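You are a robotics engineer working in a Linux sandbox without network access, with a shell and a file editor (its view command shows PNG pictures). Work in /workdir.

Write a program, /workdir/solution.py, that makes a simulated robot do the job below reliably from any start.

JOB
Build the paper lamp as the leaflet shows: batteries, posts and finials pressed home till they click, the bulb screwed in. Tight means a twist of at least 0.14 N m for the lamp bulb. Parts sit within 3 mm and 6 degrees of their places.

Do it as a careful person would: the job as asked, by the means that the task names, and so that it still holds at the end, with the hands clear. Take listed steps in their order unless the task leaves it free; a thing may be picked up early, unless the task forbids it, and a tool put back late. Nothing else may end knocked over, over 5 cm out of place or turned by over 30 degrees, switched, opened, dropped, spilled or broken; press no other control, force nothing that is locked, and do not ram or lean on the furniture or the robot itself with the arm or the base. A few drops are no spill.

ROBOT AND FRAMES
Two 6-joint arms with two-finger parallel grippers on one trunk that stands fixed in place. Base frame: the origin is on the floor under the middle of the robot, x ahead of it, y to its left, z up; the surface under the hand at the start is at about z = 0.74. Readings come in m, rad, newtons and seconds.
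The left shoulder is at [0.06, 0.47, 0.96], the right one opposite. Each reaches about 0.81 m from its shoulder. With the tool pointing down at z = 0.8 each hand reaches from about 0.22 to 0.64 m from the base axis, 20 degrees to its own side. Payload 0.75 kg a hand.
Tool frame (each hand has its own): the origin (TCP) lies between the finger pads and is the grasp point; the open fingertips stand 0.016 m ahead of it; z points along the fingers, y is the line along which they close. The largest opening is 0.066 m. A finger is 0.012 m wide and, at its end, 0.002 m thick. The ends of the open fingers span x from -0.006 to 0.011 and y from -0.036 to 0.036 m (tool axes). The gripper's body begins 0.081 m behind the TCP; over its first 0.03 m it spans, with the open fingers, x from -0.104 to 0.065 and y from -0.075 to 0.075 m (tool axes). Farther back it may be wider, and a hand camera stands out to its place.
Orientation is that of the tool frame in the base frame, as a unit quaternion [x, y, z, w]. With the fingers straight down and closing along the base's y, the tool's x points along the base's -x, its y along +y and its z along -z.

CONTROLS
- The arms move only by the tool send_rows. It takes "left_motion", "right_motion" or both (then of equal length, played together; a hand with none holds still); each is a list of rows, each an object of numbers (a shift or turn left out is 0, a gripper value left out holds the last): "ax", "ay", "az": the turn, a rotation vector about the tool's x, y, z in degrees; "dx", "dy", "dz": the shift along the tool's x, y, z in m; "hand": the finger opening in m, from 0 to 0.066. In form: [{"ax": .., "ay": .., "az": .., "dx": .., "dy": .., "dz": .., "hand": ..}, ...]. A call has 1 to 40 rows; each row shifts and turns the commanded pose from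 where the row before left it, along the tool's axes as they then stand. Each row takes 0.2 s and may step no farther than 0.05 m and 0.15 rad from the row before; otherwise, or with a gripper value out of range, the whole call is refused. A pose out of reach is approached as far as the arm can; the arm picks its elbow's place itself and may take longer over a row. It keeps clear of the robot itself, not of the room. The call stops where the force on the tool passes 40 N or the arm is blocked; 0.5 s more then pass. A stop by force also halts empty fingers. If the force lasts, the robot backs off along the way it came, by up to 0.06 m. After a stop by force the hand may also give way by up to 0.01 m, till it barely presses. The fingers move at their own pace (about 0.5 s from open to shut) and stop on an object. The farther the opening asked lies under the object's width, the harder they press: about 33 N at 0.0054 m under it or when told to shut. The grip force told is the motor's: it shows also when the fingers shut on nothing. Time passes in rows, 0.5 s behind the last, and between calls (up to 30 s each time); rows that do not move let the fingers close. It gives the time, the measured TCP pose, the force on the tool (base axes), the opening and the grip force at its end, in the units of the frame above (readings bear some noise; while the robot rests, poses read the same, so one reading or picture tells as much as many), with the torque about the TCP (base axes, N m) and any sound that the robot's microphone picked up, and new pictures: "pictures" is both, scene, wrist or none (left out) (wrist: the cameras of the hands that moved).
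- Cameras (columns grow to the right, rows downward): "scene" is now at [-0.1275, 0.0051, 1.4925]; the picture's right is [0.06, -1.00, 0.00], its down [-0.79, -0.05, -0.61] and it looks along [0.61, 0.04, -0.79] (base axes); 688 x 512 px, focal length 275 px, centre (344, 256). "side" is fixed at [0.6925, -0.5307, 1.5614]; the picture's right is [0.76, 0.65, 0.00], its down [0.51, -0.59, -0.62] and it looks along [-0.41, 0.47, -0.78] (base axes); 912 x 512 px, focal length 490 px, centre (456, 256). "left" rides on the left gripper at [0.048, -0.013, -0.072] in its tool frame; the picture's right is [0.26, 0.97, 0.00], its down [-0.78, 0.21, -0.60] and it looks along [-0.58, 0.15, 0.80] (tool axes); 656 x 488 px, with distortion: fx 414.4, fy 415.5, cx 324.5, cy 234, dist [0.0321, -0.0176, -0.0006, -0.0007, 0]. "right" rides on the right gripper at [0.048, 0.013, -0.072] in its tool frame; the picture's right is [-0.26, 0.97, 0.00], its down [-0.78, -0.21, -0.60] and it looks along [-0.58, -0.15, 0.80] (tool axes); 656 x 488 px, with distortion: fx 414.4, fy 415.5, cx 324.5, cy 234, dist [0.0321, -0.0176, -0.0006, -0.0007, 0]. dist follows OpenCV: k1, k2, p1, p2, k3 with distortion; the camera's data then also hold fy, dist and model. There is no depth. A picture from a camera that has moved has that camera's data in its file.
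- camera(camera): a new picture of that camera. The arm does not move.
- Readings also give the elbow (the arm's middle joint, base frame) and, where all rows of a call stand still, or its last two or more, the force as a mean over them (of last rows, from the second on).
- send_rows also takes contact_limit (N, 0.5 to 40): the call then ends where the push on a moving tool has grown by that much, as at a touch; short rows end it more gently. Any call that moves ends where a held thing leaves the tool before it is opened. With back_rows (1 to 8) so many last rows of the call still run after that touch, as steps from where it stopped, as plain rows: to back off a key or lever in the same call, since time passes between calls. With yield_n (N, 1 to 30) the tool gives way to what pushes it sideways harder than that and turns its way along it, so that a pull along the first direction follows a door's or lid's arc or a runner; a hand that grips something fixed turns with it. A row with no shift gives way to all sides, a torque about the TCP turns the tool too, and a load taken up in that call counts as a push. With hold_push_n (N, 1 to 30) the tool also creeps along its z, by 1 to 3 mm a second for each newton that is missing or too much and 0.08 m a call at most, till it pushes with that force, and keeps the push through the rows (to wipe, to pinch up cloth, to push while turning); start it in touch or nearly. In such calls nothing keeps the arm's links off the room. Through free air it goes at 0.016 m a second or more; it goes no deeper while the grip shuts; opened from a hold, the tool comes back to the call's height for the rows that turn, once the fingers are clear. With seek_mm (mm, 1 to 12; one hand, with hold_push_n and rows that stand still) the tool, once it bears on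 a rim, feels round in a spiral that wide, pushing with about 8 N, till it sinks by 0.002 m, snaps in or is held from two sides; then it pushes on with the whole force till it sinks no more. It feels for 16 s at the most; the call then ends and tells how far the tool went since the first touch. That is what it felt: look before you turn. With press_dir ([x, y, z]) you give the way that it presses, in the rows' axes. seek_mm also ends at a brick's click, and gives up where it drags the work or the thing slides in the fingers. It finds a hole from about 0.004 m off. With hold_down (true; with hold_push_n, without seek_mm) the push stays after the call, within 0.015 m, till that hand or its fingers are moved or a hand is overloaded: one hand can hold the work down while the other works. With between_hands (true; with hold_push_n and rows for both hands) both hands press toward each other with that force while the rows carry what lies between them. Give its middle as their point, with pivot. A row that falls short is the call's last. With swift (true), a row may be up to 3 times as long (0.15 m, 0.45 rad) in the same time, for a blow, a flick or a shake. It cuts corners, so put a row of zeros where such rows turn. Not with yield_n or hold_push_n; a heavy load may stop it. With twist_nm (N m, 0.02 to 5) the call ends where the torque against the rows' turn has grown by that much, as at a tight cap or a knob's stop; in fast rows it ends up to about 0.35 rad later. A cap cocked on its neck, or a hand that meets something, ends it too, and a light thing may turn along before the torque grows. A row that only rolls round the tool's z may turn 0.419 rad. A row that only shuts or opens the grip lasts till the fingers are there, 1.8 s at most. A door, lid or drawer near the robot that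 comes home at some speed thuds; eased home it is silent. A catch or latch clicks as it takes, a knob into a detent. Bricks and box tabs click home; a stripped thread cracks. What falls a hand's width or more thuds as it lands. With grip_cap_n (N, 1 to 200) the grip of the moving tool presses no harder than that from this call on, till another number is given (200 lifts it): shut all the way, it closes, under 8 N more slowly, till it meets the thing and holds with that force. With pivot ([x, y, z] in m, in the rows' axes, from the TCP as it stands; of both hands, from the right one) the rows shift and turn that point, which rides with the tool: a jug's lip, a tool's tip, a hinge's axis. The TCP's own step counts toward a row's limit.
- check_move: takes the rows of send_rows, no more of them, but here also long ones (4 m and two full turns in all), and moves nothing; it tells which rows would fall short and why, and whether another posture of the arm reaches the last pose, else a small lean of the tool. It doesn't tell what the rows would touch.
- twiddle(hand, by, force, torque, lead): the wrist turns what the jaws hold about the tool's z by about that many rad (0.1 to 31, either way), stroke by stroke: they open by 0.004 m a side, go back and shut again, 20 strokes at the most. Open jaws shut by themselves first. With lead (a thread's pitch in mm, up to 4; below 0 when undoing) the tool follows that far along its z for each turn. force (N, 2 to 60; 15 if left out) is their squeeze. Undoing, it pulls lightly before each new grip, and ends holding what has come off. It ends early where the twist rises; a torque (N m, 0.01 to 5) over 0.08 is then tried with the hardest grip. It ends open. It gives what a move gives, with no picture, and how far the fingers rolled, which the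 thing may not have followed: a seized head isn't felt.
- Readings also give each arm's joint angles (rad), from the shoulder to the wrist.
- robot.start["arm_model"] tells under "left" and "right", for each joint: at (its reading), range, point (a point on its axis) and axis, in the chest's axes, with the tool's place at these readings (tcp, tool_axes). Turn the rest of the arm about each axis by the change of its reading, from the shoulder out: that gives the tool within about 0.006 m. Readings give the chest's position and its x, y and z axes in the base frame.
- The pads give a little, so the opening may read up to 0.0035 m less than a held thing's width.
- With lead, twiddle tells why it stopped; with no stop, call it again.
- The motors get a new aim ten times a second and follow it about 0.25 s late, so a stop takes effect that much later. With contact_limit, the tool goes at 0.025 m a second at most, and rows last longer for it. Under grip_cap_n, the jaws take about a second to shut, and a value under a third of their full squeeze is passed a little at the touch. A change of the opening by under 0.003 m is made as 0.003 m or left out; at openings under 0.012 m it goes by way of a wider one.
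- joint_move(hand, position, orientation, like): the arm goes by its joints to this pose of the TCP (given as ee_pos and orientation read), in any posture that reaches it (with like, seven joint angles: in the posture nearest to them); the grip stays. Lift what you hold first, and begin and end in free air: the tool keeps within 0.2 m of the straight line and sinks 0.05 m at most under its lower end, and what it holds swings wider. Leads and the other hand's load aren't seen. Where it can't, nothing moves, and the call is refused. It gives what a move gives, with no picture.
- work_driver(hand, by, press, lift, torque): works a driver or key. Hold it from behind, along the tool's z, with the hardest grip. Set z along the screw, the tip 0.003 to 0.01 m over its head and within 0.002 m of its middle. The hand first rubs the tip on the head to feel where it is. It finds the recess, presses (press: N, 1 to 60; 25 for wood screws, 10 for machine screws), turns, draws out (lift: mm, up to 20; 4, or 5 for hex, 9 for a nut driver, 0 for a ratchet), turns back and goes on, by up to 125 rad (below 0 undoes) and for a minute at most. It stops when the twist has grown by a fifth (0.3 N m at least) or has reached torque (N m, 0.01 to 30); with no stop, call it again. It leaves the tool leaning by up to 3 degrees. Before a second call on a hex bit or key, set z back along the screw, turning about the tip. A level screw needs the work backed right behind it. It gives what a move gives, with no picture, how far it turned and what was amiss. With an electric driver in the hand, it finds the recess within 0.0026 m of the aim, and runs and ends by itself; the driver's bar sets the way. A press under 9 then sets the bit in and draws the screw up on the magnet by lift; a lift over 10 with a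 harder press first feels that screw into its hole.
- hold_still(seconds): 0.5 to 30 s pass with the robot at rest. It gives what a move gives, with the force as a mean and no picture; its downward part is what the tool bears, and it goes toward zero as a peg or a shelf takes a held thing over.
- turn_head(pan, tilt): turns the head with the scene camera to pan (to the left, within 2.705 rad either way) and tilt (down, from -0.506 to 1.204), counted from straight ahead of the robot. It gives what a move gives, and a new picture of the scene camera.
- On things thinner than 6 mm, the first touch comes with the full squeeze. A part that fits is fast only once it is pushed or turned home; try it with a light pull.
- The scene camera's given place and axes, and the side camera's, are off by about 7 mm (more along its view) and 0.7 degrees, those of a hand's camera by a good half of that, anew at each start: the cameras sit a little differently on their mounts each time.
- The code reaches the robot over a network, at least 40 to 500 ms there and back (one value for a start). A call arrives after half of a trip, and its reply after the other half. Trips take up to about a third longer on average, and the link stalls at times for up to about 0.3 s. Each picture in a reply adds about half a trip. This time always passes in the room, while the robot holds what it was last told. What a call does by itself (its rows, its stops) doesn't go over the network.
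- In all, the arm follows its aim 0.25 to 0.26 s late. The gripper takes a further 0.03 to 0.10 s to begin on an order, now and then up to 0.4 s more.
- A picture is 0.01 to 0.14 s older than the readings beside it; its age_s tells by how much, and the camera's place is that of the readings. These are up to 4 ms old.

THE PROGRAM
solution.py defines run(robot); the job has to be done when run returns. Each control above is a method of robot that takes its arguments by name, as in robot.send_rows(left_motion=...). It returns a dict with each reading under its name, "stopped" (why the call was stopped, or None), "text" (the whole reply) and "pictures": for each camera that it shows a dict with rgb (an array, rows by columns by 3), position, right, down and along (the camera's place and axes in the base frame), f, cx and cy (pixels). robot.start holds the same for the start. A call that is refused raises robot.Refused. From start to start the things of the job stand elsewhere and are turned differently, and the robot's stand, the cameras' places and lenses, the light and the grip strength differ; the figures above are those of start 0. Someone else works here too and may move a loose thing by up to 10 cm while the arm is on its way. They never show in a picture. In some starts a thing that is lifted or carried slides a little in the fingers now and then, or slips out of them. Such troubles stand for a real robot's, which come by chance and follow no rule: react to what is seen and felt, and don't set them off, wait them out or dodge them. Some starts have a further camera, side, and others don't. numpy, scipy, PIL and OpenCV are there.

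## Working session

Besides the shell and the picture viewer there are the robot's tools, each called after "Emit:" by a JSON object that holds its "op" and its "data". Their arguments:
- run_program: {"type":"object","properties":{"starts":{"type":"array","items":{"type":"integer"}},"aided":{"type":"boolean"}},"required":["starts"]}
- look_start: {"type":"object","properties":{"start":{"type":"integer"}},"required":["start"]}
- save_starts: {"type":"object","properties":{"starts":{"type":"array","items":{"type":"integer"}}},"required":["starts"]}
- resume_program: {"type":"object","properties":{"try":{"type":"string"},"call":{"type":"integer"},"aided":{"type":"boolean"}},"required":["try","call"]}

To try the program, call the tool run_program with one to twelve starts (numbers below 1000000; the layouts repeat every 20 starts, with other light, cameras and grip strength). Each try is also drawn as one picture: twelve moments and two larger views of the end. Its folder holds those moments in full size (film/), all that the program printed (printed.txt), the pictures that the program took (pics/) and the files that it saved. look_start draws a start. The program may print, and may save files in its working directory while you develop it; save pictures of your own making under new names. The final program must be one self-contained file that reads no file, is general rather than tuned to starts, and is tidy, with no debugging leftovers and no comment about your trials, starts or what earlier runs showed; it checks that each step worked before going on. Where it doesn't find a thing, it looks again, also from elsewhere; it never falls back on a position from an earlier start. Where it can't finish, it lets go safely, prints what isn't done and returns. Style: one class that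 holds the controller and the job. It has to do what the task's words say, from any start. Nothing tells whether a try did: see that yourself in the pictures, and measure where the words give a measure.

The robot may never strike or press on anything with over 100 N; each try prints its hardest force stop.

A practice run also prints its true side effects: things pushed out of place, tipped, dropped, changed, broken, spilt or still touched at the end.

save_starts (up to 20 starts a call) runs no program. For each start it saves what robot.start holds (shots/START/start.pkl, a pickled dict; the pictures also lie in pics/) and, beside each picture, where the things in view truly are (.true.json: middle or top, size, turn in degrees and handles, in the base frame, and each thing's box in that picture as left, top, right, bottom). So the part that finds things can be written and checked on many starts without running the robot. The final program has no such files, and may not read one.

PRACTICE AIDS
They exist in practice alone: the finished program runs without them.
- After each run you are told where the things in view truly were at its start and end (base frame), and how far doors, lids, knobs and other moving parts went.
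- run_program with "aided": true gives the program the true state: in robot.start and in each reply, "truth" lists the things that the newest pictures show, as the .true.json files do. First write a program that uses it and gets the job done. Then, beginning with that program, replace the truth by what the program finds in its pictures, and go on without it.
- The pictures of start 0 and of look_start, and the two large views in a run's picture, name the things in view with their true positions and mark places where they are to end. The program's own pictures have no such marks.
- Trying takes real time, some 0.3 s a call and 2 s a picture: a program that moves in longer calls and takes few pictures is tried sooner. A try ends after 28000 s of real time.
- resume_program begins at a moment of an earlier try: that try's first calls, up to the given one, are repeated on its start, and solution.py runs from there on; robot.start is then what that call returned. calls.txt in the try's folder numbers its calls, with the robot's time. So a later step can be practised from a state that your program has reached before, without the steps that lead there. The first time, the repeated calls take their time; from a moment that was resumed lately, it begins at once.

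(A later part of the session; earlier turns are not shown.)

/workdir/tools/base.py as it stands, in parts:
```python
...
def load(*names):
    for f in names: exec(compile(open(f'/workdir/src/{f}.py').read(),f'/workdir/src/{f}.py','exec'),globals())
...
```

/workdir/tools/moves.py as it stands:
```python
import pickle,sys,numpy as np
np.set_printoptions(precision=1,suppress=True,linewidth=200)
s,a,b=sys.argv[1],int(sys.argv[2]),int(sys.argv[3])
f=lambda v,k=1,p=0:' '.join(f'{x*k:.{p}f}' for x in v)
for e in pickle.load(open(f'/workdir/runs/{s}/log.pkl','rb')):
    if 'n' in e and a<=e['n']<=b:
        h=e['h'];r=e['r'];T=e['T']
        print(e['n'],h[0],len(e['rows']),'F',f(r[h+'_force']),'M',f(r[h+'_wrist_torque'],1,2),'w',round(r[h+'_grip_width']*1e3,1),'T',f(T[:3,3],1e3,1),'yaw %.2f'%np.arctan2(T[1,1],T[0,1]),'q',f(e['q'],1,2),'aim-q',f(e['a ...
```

```bash
cd /workdir && cat > tools/stops.py <<'E'
import pickle,sys,glob,numpy as np
f=lambda v,k=1,p=0:' '.join(f'{x*k:.{p}f}' for x in v)
rows=[]
for d in sorted(glob.glob(f'/workdir/runs/{sys.argv[1]}_*')):
    try: L=pickle.load(open(d+'/log.pkl','rb'))
    except Exception: continue
    for e in L:
        if 'n' not in e: continue
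        h=e['h'];r=e['r'];T=e['T']
        free=bool(e['play'] and e['play']['free'])
        if r['stopped']: print(d[-3:],e['n'],h[0],len(e['rows']),'free' if free else 'work','F',f(r[h+'_force']),'T',f(T[:3,3],1e3),'q',f(e['q'],1,2),'q0',f(e['q0'],1,2),r['stopped'][:50])
        elif free: rows.append((e['q'][2],np.linalg.norm(r[h+'_force'])))
rows=np.array(rows)
for a in np.arange(0.4,1.6,0.1):
    m=(rows[:,0]>=a)&(rows[:,0]<a+0.1)
    if m.any(): print('%.1f'%a,m.sum(),np.percentile(rows[m,1],[50,90,100]).round(0))
E
python3 tools/stops.py 017
```

```text
122 280 l 1 work F 15 -11 2 T -2 8 90 q 0.69 1.05 0.66 0.46 1.26 -1.25 q0 0.69 1.04 0.68 0.47 1.24 -1.26 stopped in row 1 (left hand): the force on the too
122 282 l 14 free F -24 20 -0 T -1 3 108 q 0.70 1.01 0.69 0.47 1.22 -1.22 q0 0.69 1.05 0.66 0.46 1.26 -1.25 stopped in row 3 (left hand): the force on the too
122 294 l 1 work F 24 -17 3 T -2 7 90 q 0.66 1.14 0.51 0.57 1.37 -1.41 q0 0.66 1.14 0.52 0.59 1.37 -1.42 stopped in row 1 (left hand): the force on the too
122 296 l 16 free F -28 22 0 T -0 6 102 q 0.66 1.09 0.59 0.59 1.32 -1.42 q0 0.66 1.14 0.52 0.57 1.37 -1.41 stopped in row 3 (left hand): the force on the too
122 299 l 4 free F -1 1 4 T 5 6 125 q 0.65 1.06 0.57 0.60 1.34 -1.42 q0 0.66 1.09 0.56 0.59 1.34 -1.41 stopped in row 3 (left hand): the force on the too
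122 300 l 39 free F -11 9 -2 T -0 2 156 q 0.68 1.02 0.51 0.49 1.40 -1.13 q0 0.65 1.06 0.57 0.60 1.34 -1.42 stopped in row 9 (left hand): the force on the too
122 301 l 26 free F -28 23 -4 T 1 5 159 q 0.69 0.98 0.58 0.44 1.35 -1.02 q0 0.68 1.02 0.51 0.49 1.40 -1.13 stopped in row 3 (left hand): the force on the too
122 302 l 30 free F -25 21 -3 T 2 5 165 q 0.71 0.94 0.63 0.39 1.31 -1.09 q0 0.69 0.98 0.58 0.44 1.35 -1.02 stopped in row 3 (left hand): the force on the too
123 313 l 1 work F -10 6 -1 T -13 14 96 q 0.59 1.09 0.61 0.67 1.20 -1.28 q0 0.59 1.08 0.64 0.69 1.18 -1.29 stopped in row 1 (left hand): the force on the too
123 1024 r 6 work F 3 5 1 T -114 72 196 q 1.00 0.72 0.97 -0.04 0.83 0.12 q0 1.00 0.72 0.97 -0.05 0.83 0.12 stopped in row 6 (right hand): the force on the to
132 198 l 28 work F 0 0 1 T -0 12 50 q 0.80 0.95 1.04 -0.19 0.56 0.26 q0 0.82 0.95 1.03 -0.30 0.60 0.46 stopped in row 6 (left hand): the force on the too
132 869 r 6 work F -2 -1 0 T 65 49 195 q 0.83 1.02 0.58 -0.37 0.55 0.38 q0 0.83 1.03 0.56 -0.38 0.56 0.37 stopped in row 6 (right hand): the force on the to
137 226 l 21 work F -22 19 0 T -2 2 54 q 0.74 1.06 0.85 -0.02 0.51 -0.07 q0 0.73 1.07 0.82 0.05 0.53 -0.16 stopped in row 3 (left hand): the force on the too
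137 227 l 19 work F -12 11 0 T -4 2 54 q 0.75 1.05 0.88 -0.05 0.48 -0.03 q0 0.74 1.06 0.85 -0.02 0.51 -0.07 stopped in row 3 (left hand): the force on the too
139 291 l 1 work F -1 1 1 T 9 26 79 q 0.56 0.81 1.17 0.45 1.32 -1.88 q0 0.57 0.80 1.17 0.46 1.33 -1.88 stopped in row 1 (left hand): the held thing left 
139 825 l 6 work F -1 1 -2 T 45 85 198 q 0.39 0.37 1.57 0.64 0.98 -1.43 q0 0.38 0.38 1.57 0.67 0.99 -1.44 stopped in row 5 (left hand): the force on the too
139 829 l 6 work F -2 -1 -2 T 45 87 199 q 0.40 0.37 1.57 0.60 0.98 -1.42 q0 0.39 0.37 1.58 0.64 0.98 -1.43 stopped in row 6 (left hand): the force on the too
139 1079 r 6 work F 2 3 1 T 49 -53 192 q 0.80 0.73 1.07 0.42 0.64 2.44 q0 0.80 0.72 1.07 0.43 0.64 2.45 stopped in row 6 (right hand): the force on the to
139 1087 r 6 work F -1 -1 0 T 49 -56 193 q 0.81 0.72 1.08 0.39 0.63 2.45 q0 0.81 0.71 1.09 0.40 0.63 2.45 stopped in row 5 (right hand): the force on the to
139 1114 l 6 work F 6 -8 4 T 44 -40 197 q 0.87 0.64 1.08 -0.35 1.12 0.94 q0 0.87 0.64 1.07 -0.37 1.13 0.95 stopped in row 6 (left hand): the force on the too
139 1201 r 6 work F 0 -1 1 T -81 -55 191 q 1.32 0.65 1.59 -1.78 1.01 2.24 q0 1.32 0.66 1.59 -1.80 1.02 2.25 stopped in row 5 (right hand): the force on the to
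0.4 5 [26. 34. 36.]
0.5 25 [16. 33. 37.]
0.6 42 [29. 35. 38.]
0.7 136 [26. 33. 37.]
0.8 172 [26. 32. 35.]
0.9 261 [24. 29. 33.]
1.0 193 [22. 27. 32.]
1.1 191 [21. 25. 29.]
1.2 189 [19. 23. 26.]
1.3 165 [18. 22. 25.]
1.4 183 [15. 20. 23.]
1.5 185 [13. 19. 21.]
1.6 168 [14. 18. 21.]
```

```bash
cd /workdir && for s in 122 123 137 139 132; do echo "== $s"; grep -E "stroke|misfit bulb|SETBACK|DONE bulb" runs/017_start$s/dev.txt | awk '/DONE bulb/{print; exit} {print}' | grep -E "stroke|SETBACK|DONE" | cut -c1-130; done
```

```text
== 122
[217 361] stroke 14 0.1031 [-22.6, 15.7, 8.6] [-0.11 -0.38  0.21] 0.0386
[225 376] stroke 14 0.06949 [-23.0, 16.3, 6.5] [-0.11 -0.41  0.18] 0.0386
[233 390] stroke 14 0.08934 [-18.3, 13.4, 8.3] [-0.12 -0.36  0.19] 0.0386
[242 406] stroke 14 0.1057 [-23.2, 17.4, 8.0] [-0.13 -0.41  0.22] 0.0386
[250 420] stroke 14 0.1034 [-22.4, 16.2, 6.5] [-0.19 -0.36  0.21] 0.0386
[258 435] stroke 14 0.05333 [-23.5, 16.7, 9.3] [-0.15 -0.35  0.15] 0.0386
[265 448] stroke 14 0.0892 [-23.1, 17.0, 7.9] [-0.11 -0.49  0.22] 0.0386
[272 462] stroke 14 0.06152 [-24.3, 18.1, 9.0] [-0.14 -0.4   0.17] 0.0386
[279 476] stroke 14 0.1207 [-23.5, 16.8, 8.9] [-0.06 -0.24  0.19] 0.0386
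[282 479] SETBACK the left arm was stopped
[293 501] stroke 15 0.1592 [-26.0, 17.6, 10.1] [-0.28 -0.22  0.27] 0.0386
[296 504] SETBACK the left arm was stopped
[299 508] SETBACK the left arm was stopped
[300 511] SETBACK the left arm was stopped
[301 513] SETBACK the left arm was stopped
[302 515] SETBACK the left arm was stopped
[311 533] stroke 9 0.4799 [-14.7, -23.0, 6.8] [ 0.22 -0.2   0.6 ] 0.0386
[318 545] stroke 9 0.4115 [-12.8, -22.3, 7.3] [ 0.39 -0.09  0.57] 0.0386
[325 554] DONE bulb
== 123
[312 495] stroke 12 0.1374 [-26.9, 17.7, 11.5] [-0.16 -0.29  0.27] 0.0387
[321 510] stroke 12 0.1807 [-28.6, 16.5, 3.6] [-0.04 -0.11  0.25] 0.0381
[330 526] stroke 12 0.1567 [-26.9, 14.0, 1.2] [-0.24 -0.1   0.23] 0.0381
[339 541] stroke 12 0.2018 [-28.0, 16.6, 2.7] [-0.2  -0.18  0.31] 0.0384
[348 556] stroke 12 0.1931 [-27.1, 14.3, 2.2] [-0.2  -0.1   0.27] 0.0381
[357 571] stroke 12 0.1342 [-26.7, 15.2, 2.2] [ 0.02 -0.18  0.22] 0.0381
[366 586] stroke 12 0.2386 [-29.0, 16.5, 3.8] [-0.14 -0.13  0.33] 0.0381
[375 602] stroke 13 0.1871 [-28.4, 16.1, 2.6] [-0.27 -0.1   0.28] 0.0381
[384 617] stroke 13 0.1534 [-29.8, 17.9, 3.5] [-0.24 -0.19  0.27] 0.0381
[393 633] stroke 13 0.1908 [-30.3, 16.6, 3.6] [-0.01 -0.2   0.29] 0.0384
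[402 649] stroke 13 0.1199 [-29.9, 17.9, 4.0] [ 0.01 -0.35  0.26] 0.0381
[411 665] stroke 13 0.5219 [-27.0, 13.4, 1.8] [-0.17 -0.15  0.67] 0.0381
[420 681] stroke 13 0.1138 [-10.1, 0.0, 5.2] [0.12 0.07 0.09] 0.0313
[429 695] stroke 4 0.2407 [14.9, -17.6, -7.3] [0.39 0.13 0.35] 0.0381
[438 707] stroke 4 0.1931 [14.5, -17.0, -6.2] [0.38 0.09 0.3 ] 0.0381
[447 718] stroke 4 0.2278 [17.9, -18.1, -7.6] [0.39 0.13 0.33] 0.0381
[455 727] SETBACK there is no room to turn the bulb
[466 744] stroke 16 0.5813 [-23.9, 15.6, 6.4] [-0.07 -0.28  0.7 ] 0.0384
[473 758] stroke 16 0.6194 [-24.9, 15.7, 5.7] [-0.11 -0.31  0.75] 0.0387
[480 768] DONE bulb
== 137
[148 205] SETBACK no battery is within reach
[148 205] SETBACK no battery is within reach
[148 205] SETBACK no battery is within reach
[148 205] SETBACK no battery is within reach
[259 410] stroke 7 0.08251 [-13.2, -17.4, 13.3] [ 0.39 -0.07  0.25] 0.0384
[268 423] stroke 7 0.09938 [-10.7, -16.1, 11.7] [ 0.34 -0.1   0.25] 0.0384
[277 436] stroke 7 0.111 [-11.2, -15.7, 13.2] [ 0.41 -0.12  0.29] 0.0386
[286 449] stroke 7 0.06698 [-11.2, -16.6, 13.4] [ 0.41 -0.1   0.24] 0.0386
[295 462] stroke 7 0.07046 [-11.4, -16.1, 12.8] [ 0.48 -0.15  0.27] 0.0384
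[304 475] stroke 7 0.08056 [-13.2, -17.8, 13.2] [ 0.38 -0.16  0.24] 0.0388
[313 488] stroke 7 0.07396 [-10.6, -16.6, 14.0] [ 0.36 -0.08  0.23] 0.0386
[322 501] stroke 7 0.0736 [-12.1, -16.6, 13.2] [ 0.37 -0.1   0.23] 0.0384
[331 514] stroke 7 0.1082 [-10.1, -15.1, 14.1] [ 0.36 -0.08  0.27] 0.0386
[340 527] stroke 7 0.05636 [-13.7, -17.7, 15.0] [ 0.39 -0.09  0.22] 0.0388
[349 540] stroke 7 0.0581 [-12.3, -18.2, 13.4] [ 0.45 -0.04  0.25] 0.0384
[358 552] stroke 7 0.1006 [-7.2, -10.6, 12.8] [ 0.38 -0.1   0.27] 0.0386
[367 565] stroke 7 0.107 [-14.5, -17.7, 14.3] [ 0.3  -0.29  0.23] 0.0388
[376 577] stroke 7 0.07269 [-12.4, -18.0, 13.0] [ 0.41 -0.05  0.25] 0.0384
[385 590] stroke 7 0.139 [-12.3, -17.1, 13.0] [ 0.31 -0.31  0.27] 0.0386
[394 603] stroke 7 0.1135 [-11.4, -15.3, 13.1] [ 0.41 -0.06  0.3 ] 0.0386
[403 616] stroke 7 0.07186 [-13.0, -17.1, 13.8] [ 0.44 -0.08  0.26] 0.0384
[412 629] stroke 7 0.08662 [-11.3, -15.7, 12.5] [ 0.45 -0.11  0.28] 0.0384
[421 642] stroke 7 0.08121 [-14.0, -18.6, 14.1] [ 0.41 -0.06  0.26] 0.0388
[430 655] stroke 7 0.01879 [-11.9, -16.5, 13.7] [ 0.5  -0.11  0.22] 0.0384
[439 668] stroke 7 0.04373 [-6.8, -10.9, 14.7] [ 0.35 -0.07  0.19] 0.0384
[448 681] stroke 7 0.1834 [-10.2, -15.1, 11.7] [ 0.36 -0.32  0.34] 0.0386
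[457 694] stroke 7 0.3571 [-9.0, -14.5, 10.8] [ 0.39 -0.13  0.57] 0.0388
[466 707] stroke 7 0.3565 [-9.8, -15.6, 10.6] [ 0.47 -0.14  0.6 ] 0.0388
[473 716] DONE bulb
== 139
[204 342] stroke 18 0.1218 [-15.0, 8.7, 9.2] [-0.42 -0.33  0.26] 0.0387
[212 357] stroke 18 0.1193 [-14.9, 8.5, 8.4] [-0.45 -0.32  0.26] 0.0384
[220 373] stroke 18 0.1608 [-13.4, 6.7, 8.7] [-0.47 -0.32  0.31] 0.0387
[227 387] stroke 18 0.127 [-15.8, 8.9, 9.3] [-0.42 -0.36  0.27] 0.0387
[235 402] stroke 18 0.1434 [-14.2, 7.9, 8.5] [-0.43 -0.31  0.28] 0.0387
[242 416] stroke 18 0.1655 [-14.3, 7.4, 8.4] [-0.39 -0.32  0.3 ] 0.0387
[249 431] stroke 18 0.1407 [-15.2, 9.0, 8.5] [-0.39 -0.24  0.26] 0.0384
[256 445] stroke 18 0.4701 [-14.4, 8.1, 8.3] [-0.35 -0.28  0.61] 0.0384
[265 462] stroke 18 0.2845 [-8.4, 11.2, 3.9] [-0.34 -0.45  0.43] 0.0341
[273 477] stroke 18 0.3785 [-4.4, 8.7, 4.4] [-0.31 -0.35  0.51] 0.0347
[281 492] stroke 18 0.2658 [0.1, 6.3, 4.5] [-0.25 -0.22  0.36] 0.0329
[290 508] stroke 18 0.2345 [-2.0, 7.7, 4.8] [-0.27 -0.1   0.31] 0.0279
[299 526] stroke 18 0.4394 [-15.5, 10.2, 1.2] [-0.23 -0.26  0.55] 0.0384
[308 542] stroke 18 0.4628 [-14.3, 10.0, 0.3] [-0.26 -0.32  0.59] 0.0384
[315 552] DONE bulb
== 132
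[234 417] stroke 14 0.1652 [-15.6, -25.6, 15.3] [0.12 0.07 0.23] 0.0389
[243 433] stroke 14 0.1614 [-15.0, -24.5, 14.0] [ 0.16 -0.07  0.25] 0.0385
[252 450] stroke 14 0.2334 [-15.3, -25.3, 14.4] [ 0.06 -0.01  0.29] 0.0385
[261 466] stroke 14 0.2346 [-15.8, -24.6, 13.7] [0.09 0.05 0.3 ] 0.0385
[270 482] stroke 14 0.114 [-16.6, -25.2, 14.9] [ 0.2  -0.23  0.22] 0.0385
[279 499] stroke 13 0.09075 [-16.1, -23.6, 15.3] [0.25 0.11 0.2 ] 0.0385
[288 515] stroke 13 0.0765 [-13.0, -21.9, 13.5] [0.42 0.05 0.25] 0.0385
[297 531] stroke 13 0.1248 [-16.5, -24.8, 14.7] [ 0.25 -0.06  0.24] 0.0385
[306 547] stroke 13 0.06986 [-14.5, -24.4, 13.1] [0.41 0.02 0.24] 0.0385
[315 564] stroke 13 0.1443 [-16.9, -24.3, 13.2] [0.27 0.1  0.27] 0.0385
[323 576] SETBACK there is no room to turn the bulb
[334 600] stroke 11 0.3071 [-25.0, 16.0, 11.2] [ 0.02 -0.21  0.42] 0.0385
[343 616] stroke 11 0.4213 [-25.7, 16.4, 7.6] [-0.24 -0.32  0.59] 0.0385
[350 628] stroke 11 0.3831 [-25.0, 16.4, 7.9] [-0.28 -0.28  0.53] 0.0385
[357 638] DONE bulb
```

```bash
cd /workdir && python3 tools/moves.py 017_start123 318 372 | cut -c1-170; grep -E "^\[(3[2-7][0-9]) " runs/017_start123/dev.txt | grep -E "see|misfit" | cut -c1-200
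```

```text
318 l 3 F -12 15 2 M -0.12 -0.15 -0.13 w 51.5 T -13.4 9.7 110.3 yaw 1.41 q 0.90 0.87 1.03 -0.63 0.79 1.15 aim-q -5 19 -7 3 -7 -8 
319 l 3 F 4 -5 5 M 0.23 0.19 0.20 w 51.5 T -13.1 10.3 108.8 yaw 1.41 q 0.90 0.87 1.03 -0.63 0.78 1.15 aim-q -4 18 1 5 -2 -14 
320 l 1 F -3 2 6 M 0.01 0.03 -0.03 w 38.4 T -12.5 12.8 106.0 yaw 1.41 q 0.90 0.87 1.03 -0.63 0.79 1.15 aim-q -1 15 -0 5 -6 -9 
321 l 19 F -29 16 4 M -0.04 -0.11 0.25 w 38.1 T -13.8 14.3 105.2 yaw -0.13 q 0.59 1.05 0.68 0.71 1.17 -1.29 aim-q -9 27 -28 -8 13 -5 
322 l 1 F 11 -7 -8 M -0.07 0.00 0.00 w 38.1 T -13.8 14.5 105.3 yaw -0.13 q 0.59 1.05 0.68 0.71 1.17 -1.29 aim-q 0 -32 -6 4 -4 0 
323 l 1 F 26 -18 -4 M 0.19 0.19 -0.22 w 52.1 T -13.3 13.3 108.7 yaw -0.13 q 0.59 1.05 0.68 0.72 1.16 -1.29 aim-q -0 -28 -6 -0 -0 -3 
324 l 14 F -14 18 2 M -0.30 -0.07 -0.16 w 52.1 T -12.8 9.4 113.6 yaw 1.26 q 0.87 0.82 1.12 -0.59 0.66 1.00 aim-q 0 18 -10 5 3 -7 
326 l 3 F -14 20 2 M -0.31 -0.04 -0.18 w 52.1 T -14.7 10.6 109.8 yaw 1.41 q 0.90 0.87 1.03 -0.64 0.79 1.15 aim-q -2 12 2 4 -9 -4 
327 l 3 F 2 -3 5 M 0.13 0.15 0.15 w 52.1 T -14.2 10.4 109.5 yaw 1.41 q 0.90 0.87 1.03 -0.64 0.79 1.15 aim-q -6 13 14 4 -13 -5 
328 l 3 F 2 -5 4 M 0.23 -0.01 0.17 w 52.1 T -14.2 12.4 106.1 yaw 1.41 q 0.90 0.87 1.04 -0.63 0.79 1.15 aim-q -3 13 11 -1 -11 -6 
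329 l 1 F 6 -9 6 M 0.16 0.31 0.28 w 38.1 T -12.7 14.0 105.8 yaw 1.41 q 0.90 0.87 1.04 -0.64 0.78 1.16 aim-q 0 13 9 1 -9 -7 
330 l 19 F -27 14 1 M -0.24 -0.10 0.23 w 38.1 T -15.4 14.2 104.8 yaw -0.13 q 0.59 1.05 0.69 0.71 1.16 -1.29 aim-q -10 26 -24 -3 11 -7 
331 l 1 F 26 -16 -7 M 0.14 0.25 -0.26 w 38.1 T -15.3 14.3 104.9 yaw -0.13 q 0.59 1.04 0.69 0.71 1.16 -1.29 aim-q 0 -31 -8 3 -1 0 
332 l 1 F 5 -5 -6 M 0.01 -0.21 0.16 w 52.1 T -15.5 13.4 107.4 yaw -0.13 q 0.59 1.04 0.69 0.72 1.16 -1.29 aim-q 0 -28 -9 -4 -1 0 
333 l 14 F -14 19 3 M -0.28 -0.05 -0.14 w 52.1 T -13.4 11.4 112.9 yaw 1.26 q 0.87 0.82 1.12 -0.59 0.66 1.00 aim-q 2 16 -4 -2 -5 2 
335 l 3 F -13 21 2 M -0.32 0.00 -0.16 w 52.1 T -16.3 12.3 107.7 yaw 1.41 q 0.90 0.86 1.06 -0.64 0.78 1.16 aim-q 1 16 -8 -2 -1 -3 
336 l 3 F -2 2 4 M 0.14 0.12 0.19 w 52.1 T -15.9 13.3 107.0 yaw 1.41 q 0.90 0.86 1.06 -0.65 0.78 1.17 aim-q -4 16 3 8 -4 -14 
337 l 3 F -3 4 4 M 0.11 0.15 0.12 w 52.1 T -16.0 13.9 104.6 yaw 1.41 q 0.90 0.86 1.06 -0.65 0.78 1.16 aim-q -4 13 4 7 -11 -11 
338 l 1 F -12 18 2 M -0.42 -0.27 -0.32 w 38.4 T -14.9 15.0 103.2 yaw 1.41 q 0.90 0.87 1.06 -0.64 0.78 1.16 aim-q -0 12 1 5 -5 -10 
339 l 19 F -28 17 3 M -0.20 -0.18 0.31 w 38.4 T -16.5 15.5 102.1 yaw -0.14 q 0.59 1.04 0.71 0.72 1.15 -1.31 aim-q -9 21 -16 -9 7 -5 
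340 l 1 F 17 -10 -8 M -0.07 0.10 -0.08 w 38.4 T -16.5 15.6 102.3 yaw -0.14 q 0.59 1.04 0.71 0.72 1.15 -1.31 aim-q 0 -31 -7 4 -2 0 
341 l 1 F 9 -6 -6 M 0.12 0.11 -0.20 w 52.4 T -16.0 14.8 104.3 yaw -0.13 q 0.59 1.04 0.71 0.72 1.15 -1.31 aim-q -0 -29 -6 2 0 -5 
342 l 14 F -13 19 2 M -0.28 -0.06 -0.19 w 52.4 T -14.8 11.6 111.9 yaw 1.27 q 0.88 0.82 1.13 -0.59 0.66 1.00 aim-q -0 12 2 -2 -11 1 
344 l 3 F -11 14 1 M -0.05 0.07 0.00 w 52.4 T -17.3 13.2 108.7 yaw 1.40 q 0.90 0.85 1.07 -0.65 0.77 1.17 aim-q -0 19 -7 2 -3 -5 
345 l 3 F 2 -5 4 M 0.31 0.08 0.23 w 52.4 T -16.8 13.7 108.4 yaw 1.41 q 0.90 0.85 1.07 -0.65 0.77 1.16 aim-q -3 19 6 -0 -6 -3 
346 l 3 F 2 -4 5 M 0.25 0.20 0.22 w 52.4 T -16.8 14.2 107.3 yaw 1.41 q 0.90 0.85 1.07 -0.65 0.77 1.17 aim-q -2 19 4 3 -8 -6 
347 l 1 F -7 7 5 M -0.27 0.09 -0.21 w 38.1 T -15.9 15.8 105.4 yaw 1.41 q 0.90 0.86 1.07 -0.65 0.77 1.17 aim-q 0 16 3 2 -8 -4 
348 l 19 F -27 14 2 M -0.20 -0.10 0.27 w 38.1 T -17.6 16.0 104.6 yaw -0.13 q 0.59 1.03 0.73 0.72 1.15 -1.31 aim-q -10 21 -16 -5 8 -10 
349 l 1 F 17 -11 -7 M 0.07 0.40 -0.29 w 38.1 T -17.6 16.1 104.7 yaw -0.13 q 0.59 1.03 0.73 0.72 1.15 -1.31 aim-q 1 -32 -6 2 -4 0 
350 l 1 F 16 -10 -6 M 0.22 0.19 -0.24 w 52.1 T -17.1 15.4 106.0 yaw -0.13 q 0.59 1.03 0.73 0.72 1.15 -1.31 aim-q 0 -30 -7 -1 1 0 
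351 l 14 F -13 17 2 M -0.24 -0.02 -0.13 w 52.1 T -17.2 13.2 111.1 yaw 1.26 q 0.88 0.81 1.15 -0.60 0.65 1.02 aim-q -0 18 -9 -0 -4 -3 
353 l 3 F -14 20 2 M -0.26 -0.04 -0.20 w 52.1 T -18.0 14.8 107.7 yaw 1.40 q 0.90 0.85 1.08 -0.66 0.77 1.17 aim-q 0 17 -5 2 -9 -2 
354 l 3 F -0 -0 4 M 0.29 0.09 0.18 w 52.1 T -18.1 14.5 106.1 yaw 1.40 q 0.90 0.85 1.08 -0.65 0.77 1.17 aim-q -3 16 7 -1 -10 -2 
355 l 3 F 1 -2 6 M 0.26 0.24 0.27 w 52.1 T -18.3 14.0 105.4 yaw 1.40 q 0.90 0.85 1.08 -0.65 0.76 1.17 aim-q -3 15 8 -2 -8 -2 
356 l 1 F 4 -6 7 M 0.11 0.28 0.24 w 38.1 T -16.9 15.8 105.0 yaw 1.41 q 0.90 0.85 1.08 -0.65 0.76 1.17 aim-q 0 15 7 1 -8 -6 
357 l 19 F -27 15 2 M 0.02 -0.18 0.22 w 38.1 T -19.1 17.0 104.2 yaw -0.14 q 0.59 1.02 0.75 0.73 1.14 -1.32 aim-q -8 22 -19 -9 10 -5 
358 l 1 F 8 -4 -8 M 0.00 0.42 -0.28 w 38.1 T -19.0 17.0 104.4 yaw -0.13 q 0.59 1.02 0.75 0.73 1.14 -1.32 aim-q -0 -31 -6 6 -2 -5 
359 l 1 F -0 1 -6 M 0.06 -0.10 0.00 w 52.1 T -18.7 15.7 106.3 yaw -0.13 q 0.59 1.02 0.74 0.73 1.14 -1.32 aim-q -1 -31 -2 4 -2 -5 
360 l 14 F -14 18 3 M -0.29 -0.03 -0.15 w 52.1 T -18.0 12.8 110.8 yaw 1.26 q 0.88 0.81 1.15 -0.60 0.65 1.01 aim-q -1 14 1 -5 -11 5 
362 l 3 F -14 19 3 M -0.32 -0.02 -0.17 w 52.1 T -21.1 14.0 106.7 yaw 1.40 q 0.91 0.84 1.09 -0.66 0.76 1.18 aim-q -1 19 -8 -5 -3 -1 
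363 l 3 F -2 0 4 M -0.10 -0.06 -0.07 w 52.1 T -19.9 14.6 106.7 yaw 1.40 q 0.91 0.85 1.09 -0.66 0.77 1.18 aim-q -5 18 6 -1 -6 -3 
364 l 3 F -3 4 3 M -0.04 -0.07 -0.05 w 52.1 T -20.5 15.6 104.0 yaw 1.40 q 0.90 0.85 1.09 -0.65 0.76 1.18 aim-q -3 18 1 -2 -5 0 
365 l 1 F -11 17 3 M -0.33 -0.08 -0.24 w 38.1 T -19.2 17.4 103.5 yaw 1.41 q 0.90 0.85 1.09 -0.65 0.76 1.18 aim-q -0 17 2 -3 -8 2 
366 l 19 F -29 16 4 M -0.14 -0.13 0.33 w 38.1 T -20.6 18.3 102.5 yaw -0.14 q 0.59 1.02 0.76 0.73 1.14 -1.33 aim-q -9 16 -6 -9 -3 -7 
367 l 1 F 28 -16 -6 M 0.18 0.19 -0.30 w 38.1 T -20.5 18.4 102.8 yaw -0.14 q 0.59 1.01 0.76 0.73 1.14 -1.33 aim-q 0 -30 -10 4 1 0 
368 l 1 F 7 -5 -6 M 0.09 -0.05 -0.03 w 52.1 T -20.3 17.8 103.9 yaw -0.14 q 0.59 1.01 0.76 0.73 1.14 -1.33 aim-q 0 -28 -10 -0 2 0 
369 l 14 F -7 10 3 M 0.06 0.11 0.08 w 52.1 T -19.2 13.9 109.6 yaw 1.27 q 0.88 0.80 1.16 -0.61 0.64 1.03 aim-q -1 14 -1 -1 -9 -1 
371 l 3 F -15 19 2 M -0.19 -0.15 -0.20 w 52.1 T -21.1 15.7 105.0 yaw 1.40 q 0.91 0.84 1.10 -0.67 0.76 1.19 aim-q -0 15 -4 1 -5 -2 
372 l 3 F -2 1 4 M 0.02 0.10 0.05 w 52.1 T -22.0 15.6 102.3 yaw 1.40 q 0.91 0.84 1.10 -0.66 0.75 1.19 aim-q -4 14 3 1 -6 -5 
[325 515] see 95 l [-0.4, -0.1, -0.0, -0.1, -0.7, 0.2] 0.75/261 base 0.99/57 [-0.8, 1.7, 0.0, 0.0, -0.0, 1.0] bulb 0.42/82 [-0.0, 0.0, -0.6, 0.3, -1.6, -0.1]
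[325 515] misfit bulb [ 0.8 -0.3  6.6] [ 1.  3. -0.]
[334 531] see 96 l [-0.4, -0.0, -0.1, -0.1, -0.6, 0.2] 0.73/259 base 0.99/58 [-0.8, 1.2, 0.0, 0.0, -0.0, -1.0] bulb 0.41/81 [-0.0, 0.0, -0.6, 0.2, -0.3, -0.2]
[334 531] misfit bulb [ 0.8 -0.3  5.9] [ 1.  3. -1.]
[343 546] see 97 l [-0.3, -0.0, -0.0, -0.0, -0.6, 0.1] 0.74/260 base 0.97/60 [-1.0, 1.3, 0.0, -0.0, -0.0, -1.7] bulb 0.40/80 [-0.0, 0.0, -0.9, 0.5, -0.1, -0.1]
[343 546] misfit bulb [ 0.7 -0.2  5.1] [ 2.  2. -1.]
[352 561] see 98 l [-0.4, -0.0, -0.1, -0.1, -0.6, 0.2] 0.77/272 base 0.95/65 [-0.8, 1.1, 0.0, 0.0, -0.0, -2.7] bulb 0.44/82 [-0.0, 0.0, -0.6, 0.1, -0.1, -0.2]
[352 561] misfit bulb [ 0.7 -0.2  4.5] [ 2.  2. -1.]
[361 576] see 99 l [-0.4, 0.0, -0.0, -0.2, -0.6, 0.2] 0.74/267 base 0.97/62 [-1.0, 1.2, 0.0, -0.0, -0.0, 4.7] bulb 0.43/83 [-0.0, 0.0, -0.7, -0.1, -0.7, -0.2]
[361 576] misfit bulb [ 0.7 -0.2  3.8] [ 2.  2. -1.]
[370 592] see 100 l [-0.3, -0.0, -0.0, -0.1, -0.4, 0.0] 0.75/269 base 0.93/66 [-1.1, 1.3, 0.0, -0.0, -0.0, -3.5] bulb 0.45/83 [0.0, 0.0, -0.7, -0.2, -0.7, -0.1]
[370 592] misfit bulb [ 0.7 -0.2  3.1] [ 2.  1. -1.]
[379 608] see 101 l [-0.4, -0.3, -0.0, 0.5, -0.5, 0.1] 0.82/336 base 0.97/100 [-1.8, 0.5, -0.0, -0.0, -0.0, -8.2] bulb 0.43/85 [-0.0, -0.0, -0.6, -1.2, -0.1, 0.2]
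[379 608] misfit bulb [ 0.7 -0.2  2.5] [ 0.  1. -1.]
```

```bash
cd /workdir && awk -F'[][ ]' '$2>=400 && $2<=482' runs/017_start123/dev.txt | grep -vE "CHECK|rival" | cut -c1-210; echo; awk -F'[][ ]' '$2>=245 && $2<=318' runs/017_start139/dev.txt | grep -vE "CHECK|rival" | cut -c1-210
```

```text
[401 644] closed 0.0384
[402 649] stroke 13 0.1199 [-29.9, 17.9, 4.0] [ 0.01 -0.35  0.26] 0.0381
[406 655] see 104 l [-0.3, -0.3, -0.1, 0.4, -0.5, 0.0] 0.81/357 base 0.94/111 [-0.4, 0.9, -0.0, -0.0, 0.0, 4.0] bulb 0.47/86 [-0.0, -0.0, -0.8, 0.2, -0.5, 0.3]
[406 655] misfit bulb [ 0.7 -0.2  0.3] [-0. -1. -0.]
[410 660] closed 0.0381
[411 665] stroke 13 0.5219 [-27.0, 13.4, 1.8] [-0.17 -0.15  0.67] 0.0381
[415 671] see 105 l [-0.3, -0.2, -0.0, 0.1, -0.6, 0.0] 0.81/366 base 0.93/119 [-0.6, 1.4, -0.0, -0.0, -0.0, -4.6] bulb 0.44/85 [-0.0, -0.0, -0.5, -0.2, 0.0, 0.3]
[415 671] misfit bulb [ 0.7 -0.2 -0.2] [-0. -1.  0.]
[419 676] closed 0.0384
[420 681] stroke 13 0.1138 [-10.1, 0.0, 5.2] [0.12 0.07 0.09] 0.0313
[424 687] see 106 l [-0.4, -0.4, 0.0, -0.6, 0.1, -0.5] 0.80/364 base 0.94/124 [-2.5, 6.6, 0.0, -0.0, -0.0, -88.0] bulb 0.39/86 [-0.0, 0.0, -0.1, -0.9, -0.3, 0.0]
[424 687] misfit bulb [ 0.6 -0.2 -0.3] [-1. -1.  0.]
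[428 692] closed 0.0381
[429 695] stroke 4 0.2407 [14.9, -17.6, -7.3] [0.39 0.13 0.35] 0.0381
[433 699] see 107 l [-0.5, -0.1, 0.1, -0.1, -0.5, 0.2] 0.72/298 base 0.81/79 [-2.4, 2.4, 0.0, -0.0, -0.0, -25.7] bulb 0.38/82 [0.0, 0.0, -0.2, -0.1, -1.0, 0.3]
[433 699] misfit bulb [ 0.6 -0.2 -0.5] [-1. -2.  0.]
[437 704] closed 0.0381
[438 707] stroke 4 0.1931 [14.5, -17.0, -6.2] [0.38 0.09 0.3 ] 0.0381
[442 710] see 108 l [-0.2, 0.0, 0.0, -0.2, -0.3, 0.1] 0.73/328 base 0.93/99 [-1.1, 0.8, 0.0, -0.0, -0.0, -18.1] bulb 0.33/83 [0.0, -0.0, 0.1, 0.3, -0.3, 0.1]
[442 710] misfit bulb [ 0.7 -0.2 -0.3] [-1. -2.  0.]
[446 716] closed 0.0381
[447 718] stroke 4 0.2278 [17.9, -18.1, -7.6] [0.39 0.13 0.33] 0.0381
[451 722] see 109 l [-0.2, -0.1, 0.1, -0.2, 0.3, 0.3] 0.75/311 base 0.94/81 [-2.3, 2.4, 0.0, -0.0, -0.0, -33.2] bulb 0.33/83 [0.0, -0.0, -0.0, -0.3, -0.5, 0.1]
[451 722] misfit bulb [ 0.7 -0.2 -0.4] [-1. -3.  1.]
[455 727] closed 0.0381
[455 727] SETBACK there is no room to turn the bulb
[458 731] misfit bulb [ 0.7 -0.2 -0.4] [-1. -3.  1.]
[458 731] misfit bulb [ 0.7 -0.2 -0.4] [-1. -3.  1.]
[458 731] misfit bulb [ 0.7 -0.2 -0.4] [-1. -3.  1.]
[461 734] see 110 l [-0.4, -0.1, -0.1, 0.2, -0.5, -0.1] 0.90/531 bulb 0.96/81 [0.2, 0.0, 0.3, -2.0, -2.3, -0.1]
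[463 736] see 111 l [-0.1, -0.1, -0.0, 0.1, 0.1, -0.1] 0.81/406 bulb 0.60/81 [0.1, -0.0, -0.0, -0.2, -0.4, 0.1]
[464 738] at part left [-0.1287  0.8827 -0.4386]
[465 739] closed 0.0387
[466 744] stroke 16 0.5813 [-23.9, 15.6, 6.4] [-0.07 -0.28  0.7 ] 0.0384
[470 750] see 112 l [-0.2, -0.2, -0.1, 0.4, -0.2, -0.0] 0.68/307 base 0.79/136 [-0.1, 0.1, -0.0, -0.0, 0.0, -2.1] bulb 0.35/88 [0.1, -0.0, 0.0, 0.9, -3.0, -0.1]
[470 750] misfit bulb [ 0.4 -0.  -0.1] [-1. -6. -0.]
[472 753] closed 0.0387
[473 758] stroke 16 0.6194 [-24.9, 15.7, 5.7] [-0.11 -0.31  0.75] 0.0387
[477 764] see 113 l [-0.0, -0.2, 0.0, 0.3, 0.0, 0.0] 0.65/305 base 0.77/139 [0.1, -0.3, 0.0, -0.0, -0.0, -1.3] bulb 0.30/85 [0.1, 0.0, 0.1, 1.2, -1.7, -0.1]
[477 764] misfit bulb [0.5 0.  0. ] [-0. -7. -0.]
[480 768] DONE bulb
[480 768] TAKE post [-0.155   0.15    0.0012] right z [ 0.      0.7833 -0.6216] at [0.     0.0031 0.0675] put_in 2.908

[246 422] see 67 l [-0.4, 0.1, -0.1, -0.4, -0.6, 0.2] 0.80/368 base 0.96/184 [-0.9, 0.8, 0.0, 0.0, -0.0, -0.0] bulb 0.31/91 [0.0, 0.0, -1.1, -0.3, -0.6, -0.0]
[246 422] misfit bulb [0.6 0.1 2.2] [ 1. -9.  0.]
[248 425] closed 0.0384
[249 431] stroke 18 0.1407 [-15.2, 9.0, 8.5] [-0.39 -0.24  0.26] 0.0384
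[253 436] see 68 l [-0.1, 0.0, 0.1, -0.3, -0.3, -0.0] 0.83/354 base 0.99/174 [-0.9, 1.0, 0.0, 0.0, -0.0, -0.5] bulb 0.37/87 [0.0, 0.0, -1.2, -0.1, 0.0, -0.2]
[253 436] misfit bulb [0.7 0.1 1. ] [ 1. -8. -0.]
[255 440] closed 0.0387
[256 445] stroke 18 0.4701 [-14.4, 8.1, 8.3] [-0.35 -0.28  0.61] 0.0384
[260 451] see 69 l [-0.3, 0.1, 0.0, -0.1, -0.7, -0.0] 0.82/351 base 0.99/170 [-0.7, 0.7, 0.0, 0.0, -0.0, 2.8] bulb 0.31/85 [0.0, 0.0, -0.9, 0.4, -0.3, -0.0]
[260 451] misfit bulb [0.7 0.1 0.1] [ 1. -9. -0.]
[264 456] closed 0.0387
[265 462] stroke 18 0.2845 [-8.4, 11.2, 3.9] [-0.34 -0.45  0.43] 0.0341
[269 468] see 70 l [-0.2, -0.0, -0.0, -0.1, -0.5, 0.2] 0.83/345 base 0.99/159 [-0.3, 0.3, 0.0, 0.0, -0.0, -1.9] bulb 0.36/84 [0.0, -0.0, -0.1, 0.1, -0.0, -0.1]
[269 468] misfit bulb [0.7 0.1 0. ] [ 1. -9. -0.]
[272 471] closed 0.0387
[273 477] stroke 18 0.3785 [-4.4, 8.7, 4.4] [-0.31 -0.35  0.51] 0.0347
[277 483] see 71 l [-0.2, 0.1, 0.0, -0.2, -0.7, -0.0] 0.83/352 base 0.99/161 [-0.5, 0.4, 0.0, 0.0, -0.0, -4.8] bulb 0.37/85 [0.0, -0.0, -0.1, 0.1, -0.2, -0.1]
[277 483] misfit bulb [ 0.7  0.1 -0. ] [ 2. -9. -0.]
[280 487] closed 0.0387
[281 492] stroke 18 0.2658 [0.1, 6.3, 4.5] [-0.25 -0.22  0.36] 0.0329
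[285 498] see 72 l [-0.3, 0.2, 0.1, -0.3, -0.5, -0.0] 0.82/354 base 0.98/169 [-1.5, -0.1, 0.0, 0.0, -0.0, -5.4] bulb 0.34/84 [0.0, -0.0, 0.0, 0.1, -0.5, -0.1]
[285 498] misfit bulb [ 0.7  0.1 -0. ] [ 2. -9. -0.]
[289 503] closed 0.0387
[290 508] stroke 18 0.2345 [-2.0, 7.7, 4.8] [-0.27 -0.1   0.31] 0.0279
[291 510] REPLY send_rows stopped in row 1 (left hand): the held thing left the tool; the commanded pose is now the measured one
[294 515] see 73 l [-0.2, 0.1, -0.0, -0.3, -0.3, 0.4] 0.89/353 base 1.00/180 [-3.1, -0.6, 0.0, 0.0, -0.0, -1.3] bulb 0.56/81 [-0.0, 0.0, -0.1, 0.0, -0.7, -0.1]
[294 515] misfit bulb [ 0.7  0.1 -0.1] [  2. -10.  -0.]
[298 520] closed 0.0384
[299 526] stroke 18 0.4394 [-15.5, 10.2, 1.2] [-0.23 -0.26  0.55] 0.0384
[303 532] see 74 l [-0.2, 0.1, 0.1, -0.2, -0.5, 0.1] 0.90/358 base 0.99/185 [-0.2, 0.3, 0.0, 0.0, -0.0, -5.1] bulb 0.58/79 [0.0, 0.0, 0.0, 0.6, -0.8, -0.0]
[303 532] misfit bulb [ 0.7  0.1 -0.1] [  2. -11.  -0.]
[307 537] closed 0.0387
[308 542] stroke 18 0.4628 [-14.3, 10.0, 0.3] [-0.26 -0.32  0.59] 0.0384
[312 548] see 75 l [-0.1, 0.0, 0.1, -0.1, -0.3, 0.3] 0.90/369 base 0.99/192 [0.0, 0.1, 0.0, 0.0, -0.0, -2.0] bulb 0.60/80 [0.0, 0.0, -0.0, -0.0, -0.7, -0.5]
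[312 548] misfit bulb [ 0.7  0.1 -0.1] [  2. -12.  -1.]
[315 552] DONE bulb
[315 552] TAKE post [-0.1549  0.1501  0.0011] left z [ 0.      0.7174 -0.6967] at [0.     0.0029 0.0672] put_in 3.9
[318 561] see 76 l [-0.2, 0.2, 0.1, 0.3, -1.1, 0.1] 0.76/618 post 0.67/183 [-0.0, -0.0, 0.0, -0.6, -2.0, 1.4]
```

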